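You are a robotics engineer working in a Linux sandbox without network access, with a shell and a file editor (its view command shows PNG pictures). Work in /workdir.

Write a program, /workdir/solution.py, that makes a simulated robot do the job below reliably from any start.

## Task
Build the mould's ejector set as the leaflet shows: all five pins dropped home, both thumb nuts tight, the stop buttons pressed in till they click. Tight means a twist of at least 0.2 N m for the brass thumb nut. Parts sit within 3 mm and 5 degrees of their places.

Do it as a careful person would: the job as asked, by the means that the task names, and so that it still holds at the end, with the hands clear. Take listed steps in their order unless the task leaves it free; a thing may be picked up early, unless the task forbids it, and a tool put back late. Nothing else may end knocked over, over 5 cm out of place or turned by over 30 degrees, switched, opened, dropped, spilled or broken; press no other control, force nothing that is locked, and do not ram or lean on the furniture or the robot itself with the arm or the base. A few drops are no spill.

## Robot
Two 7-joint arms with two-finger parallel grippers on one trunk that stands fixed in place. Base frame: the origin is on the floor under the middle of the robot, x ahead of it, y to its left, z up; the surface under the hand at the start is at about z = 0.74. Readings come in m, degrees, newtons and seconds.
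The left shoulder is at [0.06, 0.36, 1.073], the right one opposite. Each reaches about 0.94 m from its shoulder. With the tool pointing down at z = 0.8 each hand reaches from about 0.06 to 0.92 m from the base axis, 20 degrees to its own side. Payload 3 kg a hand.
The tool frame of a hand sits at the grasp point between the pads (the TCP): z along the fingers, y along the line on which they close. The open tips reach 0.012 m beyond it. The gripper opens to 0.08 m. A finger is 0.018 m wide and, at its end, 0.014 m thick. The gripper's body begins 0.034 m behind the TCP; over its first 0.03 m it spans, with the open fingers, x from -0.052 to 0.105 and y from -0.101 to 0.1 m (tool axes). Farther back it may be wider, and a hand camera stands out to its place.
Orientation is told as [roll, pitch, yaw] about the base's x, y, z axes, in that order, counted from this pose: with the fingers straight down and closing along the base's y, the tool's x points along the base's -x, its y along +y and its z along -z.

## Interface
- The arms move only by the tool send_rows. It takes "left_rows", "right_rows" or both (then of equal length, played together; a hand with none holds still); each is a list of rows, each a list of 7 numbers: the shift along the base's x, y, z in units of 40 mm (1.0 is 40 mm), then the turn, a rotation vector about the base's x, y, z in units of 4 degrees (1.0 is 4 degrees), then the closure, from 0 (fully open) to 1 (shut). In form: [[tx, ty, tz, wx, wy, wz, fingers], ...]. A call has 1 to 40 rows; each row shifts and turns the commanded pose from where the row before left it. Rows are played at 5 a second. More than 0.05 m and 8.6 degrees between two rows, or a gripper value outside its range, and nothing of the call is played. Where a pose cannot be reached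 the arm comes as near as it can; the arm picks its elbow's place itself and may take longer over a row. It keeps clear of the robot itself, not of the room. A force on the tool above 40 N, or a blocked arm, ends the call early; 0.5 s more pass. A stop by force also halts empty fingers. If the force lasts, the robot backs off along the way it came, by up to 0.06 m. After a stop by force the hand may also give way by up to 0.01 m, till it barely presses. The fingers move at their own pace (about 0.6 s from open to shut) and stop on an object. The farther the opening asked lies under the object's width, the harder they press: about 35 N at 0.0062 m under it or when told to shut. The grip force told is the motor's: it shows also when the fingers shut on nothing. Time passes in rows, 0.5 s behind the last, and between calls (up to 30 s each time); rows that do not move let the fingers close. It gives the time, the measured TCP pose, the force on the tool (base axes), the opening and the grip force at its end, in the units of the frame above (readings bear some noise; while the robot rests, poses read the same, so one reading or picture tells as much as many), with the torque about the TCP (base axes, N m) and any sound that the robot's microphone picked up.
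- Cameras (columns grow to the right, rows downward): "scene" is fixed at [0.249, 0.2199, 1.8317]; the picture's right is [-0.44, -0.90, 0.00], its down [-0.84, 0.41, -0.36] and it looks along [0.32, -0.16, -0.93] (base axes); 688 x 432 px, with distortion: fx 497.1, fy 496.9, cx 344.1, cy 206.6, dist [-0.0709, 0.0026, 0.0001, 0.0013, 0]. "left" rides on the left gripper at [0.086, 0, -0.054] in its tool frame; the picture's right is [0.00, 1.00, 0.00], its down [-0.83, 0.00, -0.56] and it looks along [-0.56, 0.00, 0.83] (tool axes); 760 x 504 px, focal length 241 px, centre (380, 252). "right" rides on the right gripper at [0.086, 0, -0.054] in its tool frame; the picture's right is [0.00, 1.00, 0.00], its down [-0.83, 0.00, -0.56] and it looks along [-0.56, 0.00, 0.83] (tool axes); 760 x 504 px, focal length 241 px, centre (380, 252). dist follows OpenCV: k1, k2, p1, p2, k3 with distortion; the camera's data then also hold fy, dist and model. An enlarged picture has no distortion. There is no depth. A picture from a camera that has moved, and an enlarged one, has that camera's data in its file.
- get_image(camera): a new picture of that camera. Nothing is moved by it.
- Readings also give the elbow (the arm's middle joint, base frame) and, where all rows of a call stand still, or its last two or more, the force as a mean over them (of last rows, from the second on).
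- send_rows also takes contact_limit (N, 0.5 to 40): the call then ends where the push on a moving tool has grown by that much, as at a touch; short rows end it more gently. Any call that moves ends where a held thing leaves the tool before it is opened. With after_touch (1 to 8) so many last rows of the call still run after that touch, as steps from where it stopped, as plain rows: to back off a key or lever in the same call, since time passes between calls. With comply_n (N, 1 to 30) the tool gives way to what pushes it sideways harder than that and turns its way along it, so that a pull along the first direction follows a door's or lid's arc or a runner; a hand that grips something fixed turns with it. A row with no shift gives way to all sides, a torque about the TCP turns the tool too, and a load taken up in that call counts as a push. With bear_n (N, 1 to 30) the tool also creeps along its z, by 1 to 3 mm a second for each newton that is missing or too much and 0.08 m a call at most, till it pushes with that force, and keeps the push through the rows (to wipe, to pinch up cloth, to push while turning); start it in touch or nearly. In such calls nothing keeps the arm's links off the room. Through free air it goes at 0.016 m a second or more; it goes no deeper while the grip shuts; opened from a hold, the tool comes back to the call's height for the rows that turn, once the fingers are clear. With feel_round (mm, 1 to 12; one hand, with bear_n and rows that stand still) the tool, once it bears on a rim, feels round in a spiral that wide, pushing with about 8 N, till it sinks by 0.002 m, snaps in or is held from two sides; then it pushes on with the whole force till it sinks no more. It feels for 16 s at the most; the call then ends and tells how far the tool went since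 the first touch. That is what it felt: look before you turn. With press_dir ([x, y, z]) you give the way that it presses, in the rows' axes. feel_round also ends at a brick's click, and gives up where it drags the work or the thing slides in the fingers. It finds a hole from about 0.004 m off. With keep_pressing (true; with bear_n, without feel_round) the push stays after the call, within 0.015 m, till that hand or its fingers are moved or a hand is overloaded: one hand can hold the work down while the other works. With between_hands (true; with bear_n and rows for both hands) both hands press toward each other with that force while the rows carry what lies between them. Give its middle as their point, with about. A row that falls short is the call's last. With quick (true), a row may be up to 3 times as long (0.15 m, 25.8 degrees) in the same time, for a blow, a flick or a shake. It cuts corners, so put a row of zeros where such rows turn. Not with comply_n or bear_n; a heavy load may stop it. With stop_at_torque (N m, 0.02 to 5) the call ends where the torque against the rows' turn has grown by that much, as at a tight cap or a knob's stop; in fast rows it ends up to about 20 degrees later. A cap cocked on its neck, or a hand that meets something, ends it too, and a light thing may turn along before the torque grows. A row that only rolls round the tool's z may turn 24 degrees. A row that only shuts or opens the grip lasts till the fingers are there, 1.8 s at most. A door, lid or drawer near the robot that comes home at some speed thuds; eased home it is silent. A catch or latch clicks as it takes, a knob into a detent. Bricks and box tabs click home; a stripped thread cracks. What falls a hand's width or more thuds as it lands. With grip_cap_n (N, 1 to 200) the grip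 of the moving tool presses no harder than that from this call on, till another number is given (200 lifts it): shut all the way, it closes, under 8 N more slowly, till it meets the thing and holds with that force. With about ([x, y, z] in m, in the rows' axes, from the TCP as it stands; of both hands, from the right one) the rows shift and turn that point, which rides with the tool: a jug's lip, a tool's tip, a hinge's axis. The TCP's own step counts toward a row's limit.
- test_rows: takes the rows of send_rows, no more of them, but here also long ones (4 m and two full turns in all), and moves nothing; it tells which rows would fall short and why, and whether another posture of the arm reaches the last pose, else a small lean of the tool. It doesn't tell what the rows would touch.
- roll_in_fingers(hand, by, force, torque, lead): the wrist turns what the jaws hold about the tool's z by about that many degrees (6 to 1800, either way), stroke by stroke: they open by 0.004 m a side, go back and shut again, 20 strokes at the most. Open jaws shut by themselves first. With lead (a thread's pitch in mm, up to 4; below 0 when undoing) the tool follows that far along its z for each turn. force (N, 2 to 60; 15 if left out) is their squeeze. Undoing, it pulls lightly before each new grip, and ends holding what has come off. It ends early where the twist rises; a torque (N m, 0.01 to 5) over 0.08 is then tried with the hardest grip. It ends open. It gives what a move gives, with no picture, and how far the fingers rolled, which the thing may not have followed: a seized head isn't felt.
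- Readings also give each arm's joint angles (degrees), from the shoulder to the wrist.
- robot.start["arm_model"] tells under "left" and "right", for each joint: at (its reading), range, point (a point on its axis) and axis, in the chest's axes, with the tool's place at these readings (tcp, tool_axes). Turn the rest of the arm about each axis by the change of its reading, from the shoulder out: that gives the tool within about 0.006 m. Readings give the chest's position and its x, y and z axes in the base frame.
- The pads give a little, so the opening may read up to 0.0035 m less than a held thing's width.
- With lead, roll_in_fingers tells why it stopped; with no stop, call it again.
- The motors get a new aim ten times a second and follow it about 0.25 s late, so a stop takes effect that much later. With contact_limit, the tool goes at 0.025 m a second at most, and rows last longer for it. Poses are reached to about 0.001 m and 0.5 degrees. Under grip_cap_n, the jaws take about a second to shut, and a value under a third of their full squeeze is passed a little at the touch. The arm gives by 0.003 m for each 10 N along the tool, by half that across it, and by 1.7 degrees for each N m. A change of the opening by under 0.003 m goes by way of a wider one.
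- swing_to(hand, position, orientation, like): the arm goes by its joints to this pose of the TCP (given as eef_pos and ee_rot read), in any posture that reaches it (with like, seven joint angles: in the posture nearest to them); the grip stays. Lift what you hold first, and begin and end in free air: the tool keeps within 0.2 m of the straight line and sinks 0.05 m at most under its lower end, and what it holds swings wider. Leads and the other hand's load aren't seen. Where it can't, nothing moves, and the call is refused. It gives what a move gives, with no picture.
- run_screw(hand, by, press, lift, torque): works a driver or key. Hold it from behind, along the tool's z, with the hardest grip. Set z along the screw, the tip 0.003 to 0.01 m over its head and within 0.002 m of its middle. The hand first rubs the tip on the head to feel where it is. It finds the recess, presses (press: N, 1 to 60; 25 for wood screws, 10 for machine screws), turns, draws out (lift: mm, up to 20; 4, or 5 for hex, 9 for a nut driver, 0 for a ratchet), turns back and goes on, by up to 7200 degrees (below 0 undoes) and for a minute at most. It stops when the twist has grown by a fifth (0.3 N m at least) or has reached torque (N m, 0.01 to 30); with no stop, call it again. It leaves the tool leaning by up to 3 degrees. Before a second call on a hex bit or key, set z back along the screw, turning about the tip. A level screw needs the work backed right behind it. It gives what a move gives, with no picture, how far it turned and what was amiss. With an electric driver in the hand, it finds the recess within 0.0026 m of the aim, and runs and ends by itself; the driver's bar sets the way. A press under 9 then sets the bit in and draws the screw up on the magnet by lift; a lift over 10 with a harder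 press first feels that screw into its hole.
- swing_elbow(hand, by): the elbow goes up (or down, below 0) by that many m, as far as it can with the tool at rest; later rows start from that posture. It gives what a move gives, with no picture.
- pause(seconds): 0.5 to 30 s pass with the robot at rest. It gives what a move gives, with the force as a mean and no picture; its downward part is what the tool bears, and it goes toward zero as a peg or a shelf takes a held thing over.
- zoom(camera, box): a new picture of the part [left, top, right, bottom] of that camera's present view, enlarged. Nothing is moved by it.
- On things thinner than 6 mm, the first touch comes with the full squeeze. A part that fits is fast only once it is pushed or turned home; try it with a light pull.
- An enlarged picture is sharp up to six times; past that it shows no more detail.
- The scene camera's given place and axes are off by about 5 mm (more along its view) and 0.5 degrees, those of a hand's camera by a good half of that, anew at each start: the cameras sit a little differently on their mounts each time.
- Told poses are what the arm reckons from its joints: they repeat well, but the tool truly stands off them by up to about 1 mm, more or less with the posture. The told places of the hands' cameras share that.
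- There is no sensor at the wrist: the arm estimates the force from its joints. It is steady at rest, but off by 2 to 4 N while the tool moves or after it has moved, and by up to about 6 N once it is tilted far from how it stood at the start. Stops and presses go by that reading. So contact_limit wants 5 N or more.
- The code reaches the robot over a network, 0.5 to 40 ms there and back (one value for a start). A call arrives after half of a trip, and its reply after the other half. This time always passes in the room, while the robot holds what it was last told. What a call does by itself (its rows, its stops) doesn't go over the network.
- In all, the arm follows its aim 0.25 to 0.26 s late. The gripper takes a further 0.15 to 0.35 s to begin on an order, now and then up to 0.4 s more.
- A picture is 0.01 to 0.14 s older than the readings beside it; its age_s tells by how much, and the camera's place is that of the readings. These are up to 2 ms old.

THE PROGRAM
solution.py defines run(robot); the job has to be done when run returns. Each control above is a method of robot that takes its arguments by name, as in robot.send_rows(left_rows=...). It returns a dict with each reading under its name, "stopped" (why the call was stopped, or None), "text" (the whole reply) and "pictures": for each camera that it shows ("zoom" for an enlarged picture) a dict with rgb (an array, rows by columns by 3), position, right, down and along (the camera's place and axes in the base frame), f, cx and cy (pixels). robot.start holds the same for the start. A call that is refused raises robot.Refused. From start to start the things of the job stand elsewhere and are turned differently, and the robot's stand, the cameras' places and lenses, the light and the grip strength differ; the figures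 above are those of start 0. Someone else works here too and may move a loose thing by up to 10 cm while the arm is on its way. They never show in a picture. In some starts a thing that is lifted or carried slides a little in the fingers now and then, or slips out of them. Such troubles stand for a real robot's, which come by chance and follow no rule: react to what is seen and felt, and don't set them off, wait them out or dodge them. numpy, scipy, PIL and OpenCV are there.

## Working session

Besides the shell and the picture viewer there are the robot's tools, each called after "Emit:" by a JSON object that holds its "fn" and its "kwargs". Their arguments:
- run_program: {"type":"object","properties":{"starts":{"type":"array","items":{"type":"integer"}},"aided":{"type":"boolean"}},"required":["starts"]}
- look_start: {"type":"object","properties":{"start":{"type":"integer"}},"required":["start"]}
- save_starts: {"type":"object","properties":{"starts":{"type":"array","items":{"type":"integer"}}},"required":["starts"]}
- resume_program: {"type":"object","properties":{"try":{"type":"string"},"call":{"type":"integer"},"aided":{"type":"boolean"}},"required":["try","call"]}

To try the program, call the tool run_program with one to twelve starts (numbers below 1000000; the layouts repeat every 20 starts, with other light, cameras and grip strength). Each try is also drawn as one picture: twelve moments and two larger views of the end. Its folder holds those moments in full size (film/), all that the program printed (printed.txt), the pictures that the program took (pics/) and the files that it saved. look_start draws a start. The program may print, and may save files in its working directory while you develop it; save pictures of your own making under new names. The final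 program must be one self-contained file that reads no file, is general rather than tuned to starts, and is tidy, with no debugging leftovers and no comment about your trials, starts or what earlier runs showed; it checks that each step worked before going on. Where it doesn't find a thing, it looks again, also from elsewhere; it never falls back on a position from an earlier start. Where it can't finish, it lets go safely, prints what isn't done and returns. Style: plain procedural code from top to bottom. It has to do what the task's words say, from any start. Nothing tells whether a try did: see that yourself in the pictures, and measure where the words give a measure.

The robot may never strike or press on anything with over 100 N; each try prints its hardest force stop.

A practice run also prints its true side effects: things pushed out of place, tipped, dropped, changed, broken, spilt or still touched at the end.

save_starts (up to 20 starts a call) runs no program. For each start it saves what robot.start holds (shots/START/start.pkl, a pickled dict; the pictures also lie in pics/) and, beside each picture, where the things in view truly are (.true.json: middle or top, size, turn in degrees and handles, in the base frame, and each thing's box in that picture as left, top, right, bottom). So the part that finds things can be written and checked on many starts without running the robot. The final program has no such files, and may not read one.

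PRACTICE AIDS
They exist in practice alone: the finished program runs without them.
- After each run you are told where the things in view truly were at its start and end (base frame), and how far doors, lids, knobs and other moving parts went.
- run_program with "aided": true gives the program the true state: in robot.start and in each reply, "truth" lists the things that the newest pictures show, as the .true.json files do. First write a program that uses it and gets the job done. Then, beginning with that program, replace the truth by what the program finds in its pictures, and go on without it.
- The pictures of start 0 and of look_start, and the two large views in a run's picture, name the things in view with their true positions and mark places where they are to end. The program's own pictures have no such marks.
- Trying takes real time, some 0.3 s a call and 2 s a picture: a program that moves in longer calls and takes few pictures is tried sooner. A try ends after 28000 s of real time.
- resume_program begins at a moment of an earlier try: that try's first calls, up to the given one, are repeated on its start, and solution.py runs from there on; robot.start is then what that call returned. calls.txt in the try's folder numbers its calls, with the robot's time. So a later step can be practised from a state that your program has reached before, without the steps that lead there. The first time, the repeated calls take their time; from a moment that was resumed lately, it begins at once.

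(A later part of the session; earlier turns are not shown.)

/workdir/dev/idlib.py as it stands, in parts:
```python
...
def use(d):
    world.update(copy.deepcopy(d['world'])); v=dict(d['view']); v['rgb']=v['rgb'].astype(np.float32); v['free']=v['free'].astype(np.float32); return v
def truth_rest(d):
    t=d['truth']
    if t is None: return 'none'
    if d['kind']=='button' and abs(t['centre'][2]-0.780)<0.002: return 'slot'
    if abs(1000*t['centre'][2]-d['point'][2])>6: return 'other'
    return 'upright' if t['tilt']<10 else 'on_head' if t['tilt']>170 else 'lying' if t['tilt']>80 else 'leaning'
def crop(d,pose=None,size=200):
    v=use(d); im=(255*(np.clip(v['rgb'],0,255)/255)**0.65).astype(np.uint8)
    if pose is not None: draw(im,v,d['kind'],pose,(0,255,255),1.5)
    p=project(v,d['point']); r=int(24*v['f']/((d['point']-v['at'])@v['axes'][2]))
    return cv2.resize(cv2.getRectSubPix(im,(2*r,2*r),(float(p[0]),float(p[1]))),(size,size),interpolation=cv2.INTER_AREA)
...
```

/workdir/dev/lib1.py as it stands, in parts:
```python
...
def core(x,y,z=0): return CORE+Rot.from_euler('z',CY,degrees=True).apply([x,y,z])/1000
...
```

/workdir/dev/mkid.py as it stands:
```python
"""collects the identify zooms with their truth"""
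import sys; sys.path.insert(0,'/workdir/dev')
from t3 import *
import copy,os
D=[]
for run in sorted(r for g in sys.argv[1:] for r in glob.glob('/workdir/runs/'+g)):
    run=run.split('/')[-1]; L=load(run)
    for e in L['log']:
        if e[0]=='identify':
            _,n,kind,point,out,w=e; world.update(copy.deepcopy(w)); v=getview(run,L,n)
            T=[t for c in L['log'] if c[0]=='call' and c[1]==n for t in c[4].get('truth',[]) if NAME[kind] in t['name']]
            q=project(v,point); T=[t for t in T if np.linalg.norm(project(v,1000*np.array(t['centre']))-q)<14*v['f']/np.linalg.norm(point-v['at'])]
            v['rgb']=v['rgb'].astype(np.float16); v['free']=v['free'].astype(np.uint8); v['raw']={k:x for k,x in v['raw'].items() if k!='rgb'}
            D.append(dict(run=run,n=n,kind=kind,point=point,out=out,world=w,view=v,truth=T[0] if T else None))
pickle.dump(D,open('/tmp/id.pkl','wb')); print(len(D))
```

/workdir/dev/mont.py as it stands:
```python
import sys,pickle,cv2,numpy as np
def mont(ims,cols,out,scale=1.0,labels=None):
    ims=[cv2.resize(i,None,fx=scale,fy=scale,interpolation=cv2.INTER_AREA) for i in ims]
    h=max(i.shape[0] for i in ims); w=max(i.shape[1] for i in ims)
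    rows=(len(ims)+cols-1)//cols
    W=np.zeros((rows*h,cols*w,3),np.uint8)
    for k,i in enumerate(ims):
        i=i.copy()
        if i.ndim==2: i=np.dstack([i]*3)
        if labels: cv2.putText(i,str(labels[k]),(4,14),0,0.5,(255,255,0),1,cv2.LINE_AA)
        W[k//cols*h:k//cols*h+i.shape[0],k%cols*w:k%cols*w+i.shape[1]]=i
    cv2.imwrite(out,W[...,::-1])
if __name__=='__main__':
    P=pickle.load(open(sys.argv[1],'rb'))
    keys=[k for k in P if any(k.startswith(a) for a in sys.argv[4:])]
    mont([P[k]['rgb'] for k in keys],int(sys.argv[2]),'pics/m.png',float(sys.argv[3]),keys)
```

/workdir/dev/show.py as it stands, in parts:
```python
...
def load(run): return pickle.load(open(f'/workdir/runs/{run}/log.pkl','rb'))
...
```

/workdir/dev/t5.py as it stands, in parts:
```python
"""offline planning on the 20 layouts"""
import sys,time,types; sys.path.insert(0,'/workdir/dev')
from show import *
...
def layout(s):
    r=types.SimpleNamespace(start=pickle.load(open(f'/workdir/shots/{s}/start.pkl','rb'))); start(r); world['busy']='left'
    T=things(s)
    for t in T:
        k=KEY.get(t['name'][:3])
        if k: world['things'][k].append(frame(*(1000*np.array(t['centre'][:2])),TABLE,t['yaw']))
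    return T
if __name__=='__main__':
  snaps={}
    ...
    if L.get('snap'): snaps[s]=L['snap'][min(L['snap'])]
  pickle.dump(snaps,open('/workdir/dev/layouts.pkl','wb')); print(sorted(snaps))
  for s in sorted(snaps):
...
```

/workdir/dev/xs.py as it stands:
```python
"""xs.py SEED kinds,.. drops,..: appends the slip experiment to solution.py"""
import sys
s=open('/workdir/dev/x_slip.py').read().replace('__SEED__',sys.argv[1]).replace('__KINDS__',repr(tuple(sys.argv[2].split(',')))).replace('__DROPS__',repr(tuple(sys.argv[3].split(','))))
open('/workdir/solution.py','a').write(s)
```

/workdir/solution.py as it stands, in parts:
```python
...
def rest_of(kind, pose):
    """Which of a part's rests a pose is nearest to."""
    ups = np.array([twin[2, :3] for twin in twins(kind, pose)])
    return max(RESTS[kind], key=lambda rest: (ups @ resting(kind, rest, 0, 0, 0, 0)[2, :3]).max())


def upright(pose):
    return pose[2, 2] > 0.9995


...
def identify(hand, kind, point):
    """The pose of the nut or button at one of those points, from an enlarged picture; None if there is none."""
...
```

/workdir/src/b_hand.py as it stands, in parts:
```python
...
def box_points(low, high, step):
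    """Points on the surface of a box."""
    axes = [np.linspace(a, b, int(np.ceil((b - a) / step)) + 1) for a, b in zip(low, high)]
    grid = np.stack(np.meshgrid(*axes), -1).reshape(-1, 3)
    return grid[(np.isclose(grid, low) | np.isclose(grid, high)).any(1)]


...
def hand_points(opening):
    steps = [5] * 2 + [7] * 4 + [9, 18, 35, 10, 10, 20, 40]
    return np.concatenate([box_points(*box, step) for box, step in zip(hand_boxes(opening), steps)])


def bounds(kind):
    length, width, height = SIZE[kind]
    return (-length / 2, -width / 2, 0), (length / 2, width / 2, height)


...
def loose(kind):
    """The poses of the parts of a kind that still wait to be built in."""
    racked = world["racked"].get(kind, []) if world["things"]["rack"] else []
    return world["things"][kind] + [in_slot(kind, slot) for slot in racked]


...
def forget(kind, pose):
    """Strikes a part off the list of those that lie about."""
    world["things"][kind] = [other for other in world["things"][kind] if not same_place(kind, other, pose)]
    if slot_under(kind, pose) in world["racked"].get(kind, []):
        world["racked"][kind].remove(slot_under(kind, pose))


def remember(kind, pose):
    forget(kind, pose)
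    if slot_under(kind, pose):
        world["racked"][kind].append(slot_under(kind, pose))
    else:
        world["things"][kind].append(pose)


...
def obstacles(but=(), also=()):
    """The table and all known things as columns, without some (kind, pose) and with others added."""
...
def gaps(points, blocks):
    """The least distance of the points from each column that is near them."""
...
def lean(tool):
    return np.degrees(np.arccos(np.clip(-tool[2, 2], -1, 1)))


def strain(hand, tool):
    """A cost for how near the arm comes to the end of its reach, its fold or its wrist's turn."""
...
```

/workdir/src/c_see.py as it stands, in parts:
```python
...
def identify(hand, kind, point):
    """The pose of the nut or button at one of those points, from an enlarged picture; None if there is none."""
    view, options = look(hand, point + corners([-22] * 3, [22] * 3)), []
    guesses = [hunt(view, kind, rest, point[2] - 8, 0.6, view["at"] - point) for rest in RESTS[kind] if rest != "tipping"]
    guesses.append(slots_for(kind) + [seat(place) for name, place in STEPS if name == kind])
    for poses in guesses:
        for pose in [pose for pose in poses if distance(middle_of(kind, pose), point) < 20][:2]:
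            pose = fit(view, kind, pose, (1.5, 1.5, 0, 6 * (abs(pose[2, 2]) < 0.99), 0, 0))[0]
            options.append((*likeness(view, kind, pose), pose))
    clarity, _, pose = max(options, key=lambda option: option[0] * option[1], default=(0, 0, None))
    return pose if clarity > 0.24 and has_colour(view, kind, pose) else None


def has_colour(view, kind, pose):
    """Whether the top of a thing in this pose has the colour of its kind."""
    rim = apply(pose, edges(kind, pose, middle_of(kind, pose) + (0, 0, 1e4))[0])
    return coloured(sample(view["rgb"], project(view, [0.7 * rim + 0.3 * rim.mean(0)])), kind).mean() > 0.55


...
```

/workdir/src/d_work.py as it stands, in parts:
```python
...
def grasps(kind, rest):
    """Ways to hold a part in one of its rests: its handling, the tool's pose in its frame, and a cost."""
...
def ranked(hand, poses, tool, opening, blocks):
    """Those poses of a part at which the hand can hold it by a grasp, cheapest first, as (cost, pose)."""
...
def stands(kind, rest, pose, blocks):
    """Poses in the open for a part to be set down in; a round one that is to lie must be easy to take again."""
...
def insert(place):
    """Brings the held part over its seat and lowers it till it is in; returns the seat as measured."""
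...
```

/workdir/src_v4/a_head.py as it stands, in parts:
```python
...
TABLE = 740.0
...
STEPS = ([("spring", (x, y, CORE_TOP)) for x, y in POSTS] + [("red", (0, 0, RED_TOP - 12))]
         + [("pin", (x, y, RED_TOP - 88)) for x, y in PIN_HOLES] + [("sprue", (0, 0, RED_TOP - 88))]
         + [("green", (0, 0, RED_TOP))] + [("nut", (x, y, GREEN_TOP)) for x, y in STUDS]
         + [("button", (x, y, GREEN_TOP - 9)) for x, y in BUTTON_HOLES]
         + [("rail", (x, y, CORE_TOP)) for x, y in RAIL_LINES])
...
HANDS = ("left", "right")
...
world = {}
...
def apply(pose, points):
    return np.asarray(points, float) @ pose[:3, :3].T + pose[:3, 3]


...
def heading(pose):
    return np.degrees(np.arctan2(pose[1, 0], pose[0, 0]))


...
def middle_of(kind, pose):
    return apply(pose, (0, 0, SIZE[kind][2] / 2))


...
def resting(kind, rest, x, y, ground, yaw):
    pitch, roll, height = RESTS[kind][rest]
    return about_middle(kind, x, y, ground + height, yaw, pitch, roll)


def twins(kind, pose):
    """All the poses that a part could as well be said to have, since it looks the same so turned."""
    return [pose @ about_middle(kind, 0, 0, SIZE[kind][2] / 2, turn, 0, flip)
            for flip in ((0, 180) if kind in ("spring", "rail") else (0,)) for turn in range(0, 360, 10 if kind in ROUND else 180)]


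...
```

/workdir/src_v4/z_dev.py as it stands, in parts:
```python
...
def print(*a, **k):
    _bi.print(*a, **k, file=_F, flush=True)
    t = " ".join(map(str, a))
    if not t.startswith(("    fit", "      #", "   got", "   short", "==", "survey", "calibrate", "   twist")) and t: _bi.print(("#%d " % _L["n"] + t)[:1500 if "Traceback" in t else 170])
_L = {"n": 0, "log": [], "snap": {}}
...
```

```bash
cd /workdir; cat > dev/t29.py <<'EOF'
import sys; sys.path.insert(0,'/workdir/dev')
from t5 import *
import copy
snaps=pickle.load(open('/workdir/dev/layouts.pkl','rb'))
def mk(kind,n,rest,mode,s,k):
    rng=np.random.default_rng(s*100+k)
    layout(s); world['things']=copy.deepcopy(snaps[s]['things']); world['built']=STEPS[:n]
    for kk,_ in STEPS[:n]: world['things'][kk]=[]; world['racked'][kk]=[]
    p0=loose(kind)[k%len(loose(kind))]; forget(kind,p0); core=world['things']['core'][0]
    for _ in range(200):
        if mode=='m': a=rng.uniform(0,6.28); c=p0[:2,3]+rng.uniform(50,100)*np.array([np.cos(a),np.sin(a)]); yaw=heading(p0)+rng.uniform(-20,20)
        else: c=p0[:2,3]+(core[:2,3]-p0[:2,3])*rng.uniform(0,.9)+rng.normal(0,25,2); yaw=rng.uniform(0,360)
        p=resting(kind,rest,*c,TABLE,yaw)
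        if gaps(apply(p,box_points(*bounds(kind),8)),obstacles()[1:]).min()>(5 if mode=='m' else 1): break
    remember(kind,p); return p,yaw
if __name__=='__main__':
  for s,k in ((0,0),(7,0),(8,0),(11,1),(18,0)):
    kind='rail'; n=[x[0] for x in STEPS].index(kind)
    p,yaw=mk(kind,n,'lying','d',s,k); blocks=obstacles([(kind,p)])
    print(s,k,middle_of(kind,p).round(),round(yaw),'core',world['things']['core'][0][:2,3].round(),round(heading(world['things']['core'][0])),'rails',[middle_of('rail',q)[:2].round() for q in loose('rail')],'rack',world['things']['rack'][0][:2,3].round())
    for g in grasps(kind,'lying'):
        for h in HANDS:
            print('  ',h,[(round(min(strain(h,t@g['tool']),999)),round(gaps(apply(t@g['tool'],hand_points(g['wide'])),blocks).min())) for t in twins(kind,p) if lean(t@g['tool'])<70], [len(ranked(h,stands(kind,r,p,blocks),g['tool'],g['loose'],blocks)) for r in ('upright','on_end','lying')])
EOF
OMP_NUM_THREADS=1 python3 dev/t29.py
```

```text
0 0 [505. 270. 749.] 6 core [511.  83.] 122 rails [array([714., 201.]), array([505., 270.])] rack [ 555. -173.]
   left [(0, -8), (1, -18)] [0, 39, 45]
   right [(999, -8), (0, -18)] [0, 6, 3]
   left [(1, -16), (0, -20)] [0, 36, 45]
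   right [(999, -16), (0, -20)] [0, 4, 3]
   left [(0, -20), (1, -20)] [0, 0, 45]
   right [(5, -20), (5, -20)] [0, 0, 0]
7 0 [468.  92. 749.] 164 core [492. -86.] -81 rails [array([355., 269.]), array([468.,  92.])] rack [ 518. -317.]
   left [(1, -4), (0, -31)] [0, 39, 37]
   right [(0, -4), (0, -31)] [0, 6, 3]
   left [(0, -8), (1, -26)] [0, 29, 43]
   right [(0, -8), (0, -26)] [0, 4, 4]
   left [(1, -18), (0, -18)] [0, 0, 43]
   right [(0, -18), (0, -18)] [0, 0, 0]
8 0 [647. 228. 749.] 27 core [630.  35.] 80 rails [array([515., 468.]), array([647., 228.])] rack [ 598. -237.]
   left [(0, -14), (0, -22)] [0, 38, 41]
   right [(999, -14), (1, -22)] [0, 23, 17]
   left [(0, -1), (0, -16)] [0, 33, 43]
   right [(999, -1), (2, -16)] [0, 13, 22]
   left [(0, -1), (0, -1)] [0, 0, 43]
   right [(999, -1), (999, -1)] [0, 0, 15]
11 1 [666. 154. 749.] 84 core [613. -30.] -171 rails [array([477., 446.]), array([666., 154.])] rack [ 553. -309.]
   left [(999, -5), (0, -3)] [0, 35, 40]
   right [(999, -5), (999, -3)] [0, 9, 6]
   left [(0, -5), (999, -31)] [0, 22, 44]
   right [(999, -5), (0, -31)] [0, 5, 10]
   left [(999, -5), (0, -5)] [0, 0, 45]
   right [(14, -5), (999, -5)] [0, 0, 14]
18 0 [581.  52. 749.] 318 core [439. -81.] 171 rails [array([414.,  48.]), array([581.,  52.])] rack [ 489. -288.]
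   left [(0, -11), (999, -6)] [0, 38, 43]
   right [(3, -11), (0, -6)] [0, 24, 19]
   left [(999, -12), (0, 1)] [0, 35, 44]
   right [(0, -12), (3, 1)] [0, 14, 22]
   left [(0, -11), (999, -11)] [0, 0, 45]
   right [(3, -11), (0, -11)] [0, 0, 30]
```

```bash
cd /workdir; cp /tmp/id.pkl /tmp/id_old.pkl 2>/dev/null; cd dev; OMP_NUM_THREADS=1 python3 mkid.py '033_*' && cat > t30.py <<'EOF'
from idlib import *
import solution as S
from multiprocessing import Pool
cv2.setNumThreads(1)
def one(i):
    d=D[i]; view=use(d); S.look=lambda *a,**k:view
    return S.identify(view['hand'],d['kind'],d['point'])
if __name__=='__main__':
    with Pool(2) as P: R=P.map(one,range(len(D)))
    C=collections.Counter()
    for d,p in zip(D,R):
        use(d); nm=lambda p:'none' if p is None else rest_of(d['kind'],p)+('@%d'%round(p[2,3]) if upright(p) else '')
        C[(d['kind'],truth_rest(d),nm(d['out']),nm(p))]+=1
    for k in sorted(C): print(k,C[k])
EOF
OMP_NUM_THREADS=1 python3 t30.py
```

```text
694multiprocessing.pool.RemoteTraceback: 
"""
Traceback (most recent call last):
  File "/workdir/dev/t30.py", line 7, in one
    return S.identify(view['hand'],d['kind'],d['point'])
           ~~~~~~~~~~^^^^^^^^^^^^^^^^^^^^^^^^^^^^^^^^^^^
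  File "/workdir/solution.py", line 1064, in identify
    guesses = [hunt(view, kind, rest, point[2] - 8, 0.6, view["at"] - point) for rest in RESTS[kind] if rest != "tipping"]
               ~~~~^^^^^^^^^^^^^^^^^^^^^^^^^^^^^^^^^^^^^^^^^^^^^^^^^^^^^^^^^
  File "/workdir/solution.py", line 1024, in hunt
    rgb, free, grid = overhead(view, ground + plane, step)
                      ~~~~~~~~^^^^^^^^^^^^^^^^^^^^^^^^^^^^
  File "/workdir/solution.py", line 595, in overhead
    for leaflet in world["things"]["leaflet"]:
                   ~~~~~^^^^^^^^^^
KeyError: 'things'
"""

The above exception was the direct cause of the following exception:

Traceback (most recent call last):
  File "/workdir/dev/t30.py", line 9, in <module>
    with Pool(2) as P: R=P.map(one,range(len(D)))
                         ~~~~~^^^^^^^^^^^^^^^^^^^
KeyError: 'things'
```

```bash
cd /workdir/dev; sed -i 's/^import solution as S$//; s/S.look=lambda/identify.__globals__["look"]=lambda/; s/S.identify/identify/' t30.py; head -12 show.py; OMP_NUM_THREADS=1 timeout 570 python3 t30.py
```

```text
"""show.py RUN cols scale n1 n2 ... : pictures by call number with the fits drawn"""
import pickle,sys,glob,cv2,numpy as np
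sys.path.insert(0,'/workdir/dev')
from mont import mont
exec(''.join(open(f).read() for f in sorted(glob.glob('/workdir/src/[a-y]_*.py'))))
np.set_printoptions(precision=2,suppress=True,linewidth=170)
def load(run): return pickle.load(open(f'/workdir/runs/{run}/log.pkl','rb'))
def getview(run,L,n,corr=None):
    _,_,hand,pic,tool,op,c,bal=[e for e in L['log'] if e[0]=='view' and e[1]==n][0]
    fs=sorted((f for f in glob.glob(f'/workdir/runs/{run}/pics/*.png') if not f.split('/')[-1].startswith('000_')),key=lambda f:int(f.split('/')[-1].split('_')[0]))
    order=[e[1] for e in L['log'] if e[0]=='call' and e[2] in('zoom','get_image')]
    f=fs[len(fs)-len(order)+order.index(n)]
('button', 'leaning', 'leaning', 'leaning') 6
('button', 'leaning', 'none', 'none') 5
('button', 'lying', 'lying', 'lying') 50
('button', 'lying', 'none', 'none') 26
('button', 'none', 'leaning', 'leaning') 1
('button', 'none', 'leaning', 'upright@771') 5
('button', 'none', 'lying', 'lying') 4
('button', 'none', 'none', 'none') 170
('button', 'none', 'none', 'upright@771') 2
('button', 'none', 'none', 'upright@858') 1
('button', 'none', 'on_head', 'on_head') 13
('button', 'none', 'on_head', 'upright@771') 2
('button', 'none', 'upright@780', 'upright@780') 1
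('button', 'on_head', 'none', 'none') 9
('button', 'on_head', 'on_head', 'on_head') 22
('button', 'other', 'leaning', 'upright@858') 11
('button', 'other', 'none', 'none') 2
('button', 'other', 'none', 'upright@858') 30
('button', 'other', 'on_head', 'upright@858') 22
('button', 'other', 'upright@867', 'upright@858') 1
('button', 'slot', 'leaning', 'upright@771') 13
('button', 'slot', 'none', 'upright@771') 28
('button', 'slot', 'on_head', 'upright@771') 47
('button', 'slot', 'upright@780', 'upright@771') 4
('button', 'slot', 'upright@780', 'upright@780') 2
('button', 'upright', 'none', 'none') 13
('button', 'upright', 'upright@740', 'upright@740') 12
('button', 'upright', 'upright@780', 'upright@780') 3
('button', 'upright', 'upright@867', 'upright@867') 3
('nut', 'leaning', 'none', 'none') 45
('nut', 'lying', 'lying', 'lying') 11
('nut', 'lying', 'none', 'none') 2
('nut', 'none', 'none', 'none') 52
('nut', 'none', 'on_head', 'on_head') 3
('nut', 'none', 'upright@740', 'upright@740') 1
('nut', 'on_head', 'on_head', 'on_head') 16
('nut', 'other', 'none', 'none') 1
('nut', 'upright', 'upright@740', 'upright@740') 50
('nut', 'upright', 'upright@813', 'upright@813') 2
('nut', 'upright', 'upright@867', 'upright@867') 3
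```

```bash
cd /workdir/dev; cat > t31.py <<'EOF'
from idlib import *
from multiprocessing import Pool
cv2.setNumThreads(1)
sel=[];seen=set()
for i,d in enumerate(D):
    t=truth_rest(d); o='none' if d['out'] is None else rest_of(d['kind'],d['out'])
    if t in('slot','other') or t==o: continue
    k=(d['run'],t,o,tuple(np.round(d['point'][:2]/25)))
    if k not in seen: seen.add(k); sel.append((i,t,o))
def one(a):
    i,t,o=a; d=D[i]; view=use(d); G=identify.__globals__; G['look']=lambda *a,**k:view; log=[]
    lk=G.setdefault('_lk',G['likeness'])
    def spy(v,k,p):
        r=lk(v,k,p); log.append((*r,p)); return r
    G['likeness']=spy; out=identify(view['hand'],d['kind'],d['point'])
    c,_,p=max(log,key=lambda o:o[0]*o[1],default=(0,0,None))
    return crop(d,p,190),'%d %s>%s %.2f %d %.1f'%(i,t[:3],'non' if p is None else rest_of(d['kind'],p)[:3],c,p is not None and has_colour(view,d['kind'],p),241/np.linalg.norm(d['point']-view['at']))
with Pool(2) as P: R=P.map(one,sel[:48])
mont([r[0] for r in R],8,'/workdir/pics/m.png',1.0,[r[1] for r in R]); print(len(sel))
EOF
OMP_NUM_THREADS=1 timeout 570 python3 t31.py
```

```text
25
```

View /workdir/pics/m.png

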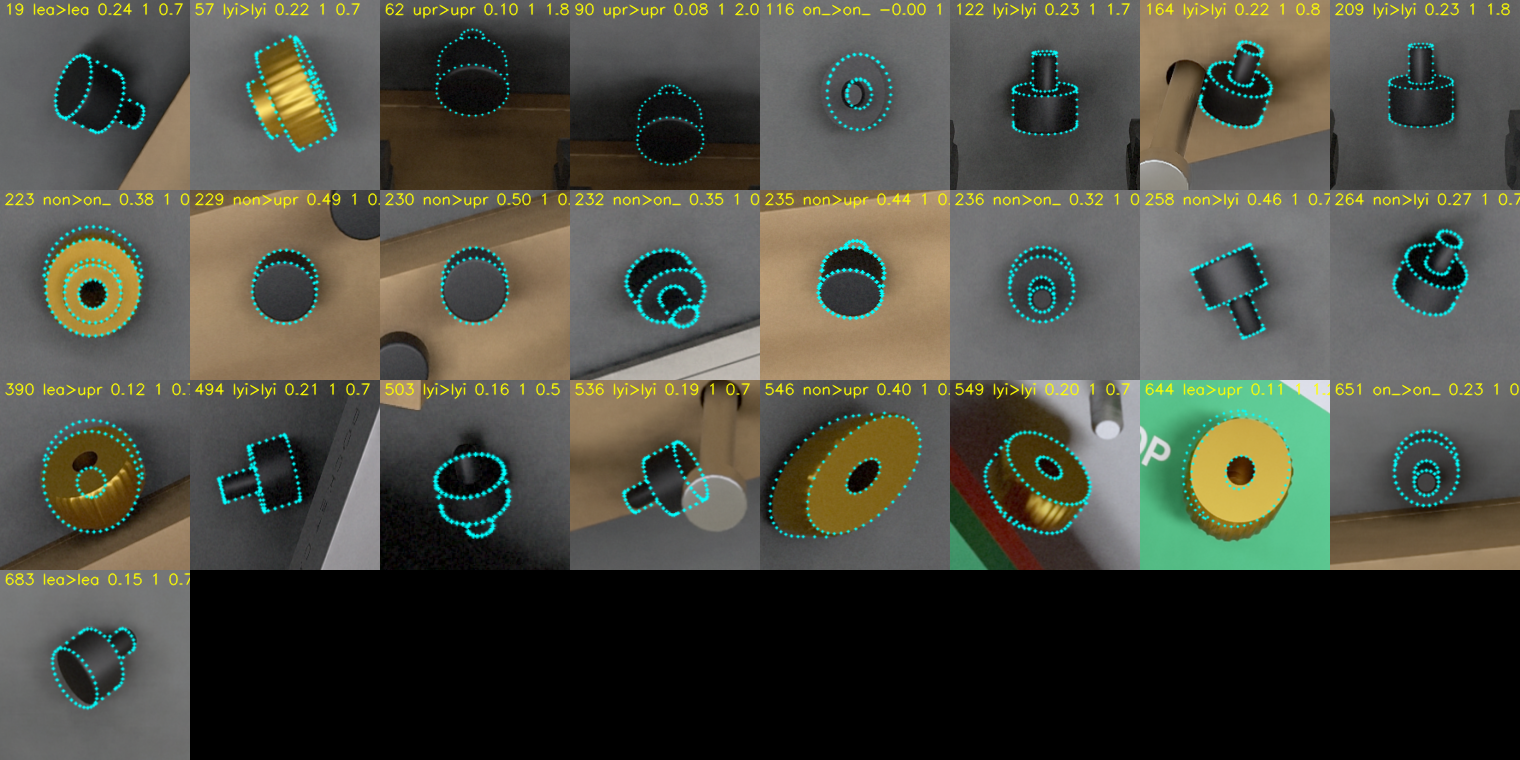

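```bash
cd /workdir/dev; cat > t32.py <<'EOF'
from idlib import *
from multiprocessing import Pool
cv2.setNumThreads(1)
D+=pickle.load(open('/tmp/id_old.pkl','rb'))
sel=[];seen=set()
for i,d in enumerate(D):
    t=truth_rest(d)
    if t!='none': continue
    k=(d['run'],tuple(np.round(d['point'][:2]/10)))
    if k not in seen: seen.add(k); sel.append(i)
def one(i):
    d=D[i]; view=use(d); G=identify.__globals__; G['look']=lambda *a,**k:view; log=[]
    lk=G.setdefault('_lk',G['likeness'])
    def spy(v,k,p):
        r=lk(v,k,p); log.append((*r,p)); return r
    G['likeness']=spy; out=identify(view['hand'],d['kind'],d['point'])
    c,_,p=max(log,key=lambda o:o[0]*o[1],default=(0,0,None))
    return c*(p is not None and has_colour(view,d['kind'],p)),crop(d,p,190),'%d %s %.2f'%(i,'non' if p is None else rest_of(d['kind'],p)[:3],c)
with Pool(2) as P: R=P.map(one,sel)
R.sort(key=lambda r:-r[0]); R=[r for r in R if r[0]<0.3]
mont([r[1] for r in R[:24]],8,'/workdir/pics/m.png',1.0,[r[2] for r in R[:24]]); print(len(sel))
EOF
OMP_NUM_THREADS=1 timeout 570 python3 t32.py
```

```text
219
```

View /workdir/pics/m.png

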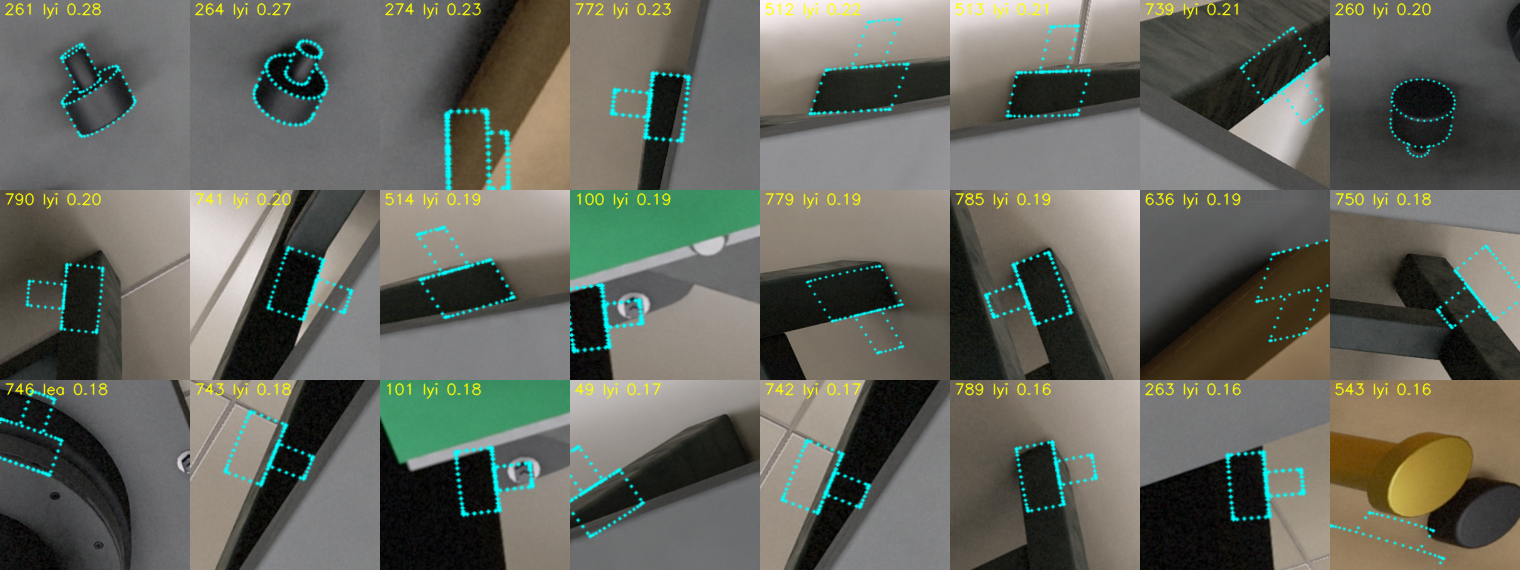

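```bash
cd /workdir; sed -i 's/return pose if clarity > 0.24 and/return pose if clarity > 0.2 and/' src/c_see.py; sed -i 's/"survey", "calibrate", "   twist"))/"survey", "calibrate", "   twist", "   search", "   found", "DROP", "Trying again: dropped"))/' src/z_dev.py; python3 dev/mk.py && python3 dev/xs.py 7 spring,red,pin,sprue,green,nut,button,rail nut,button; grep -c . solution.py
```

```text
1515
```

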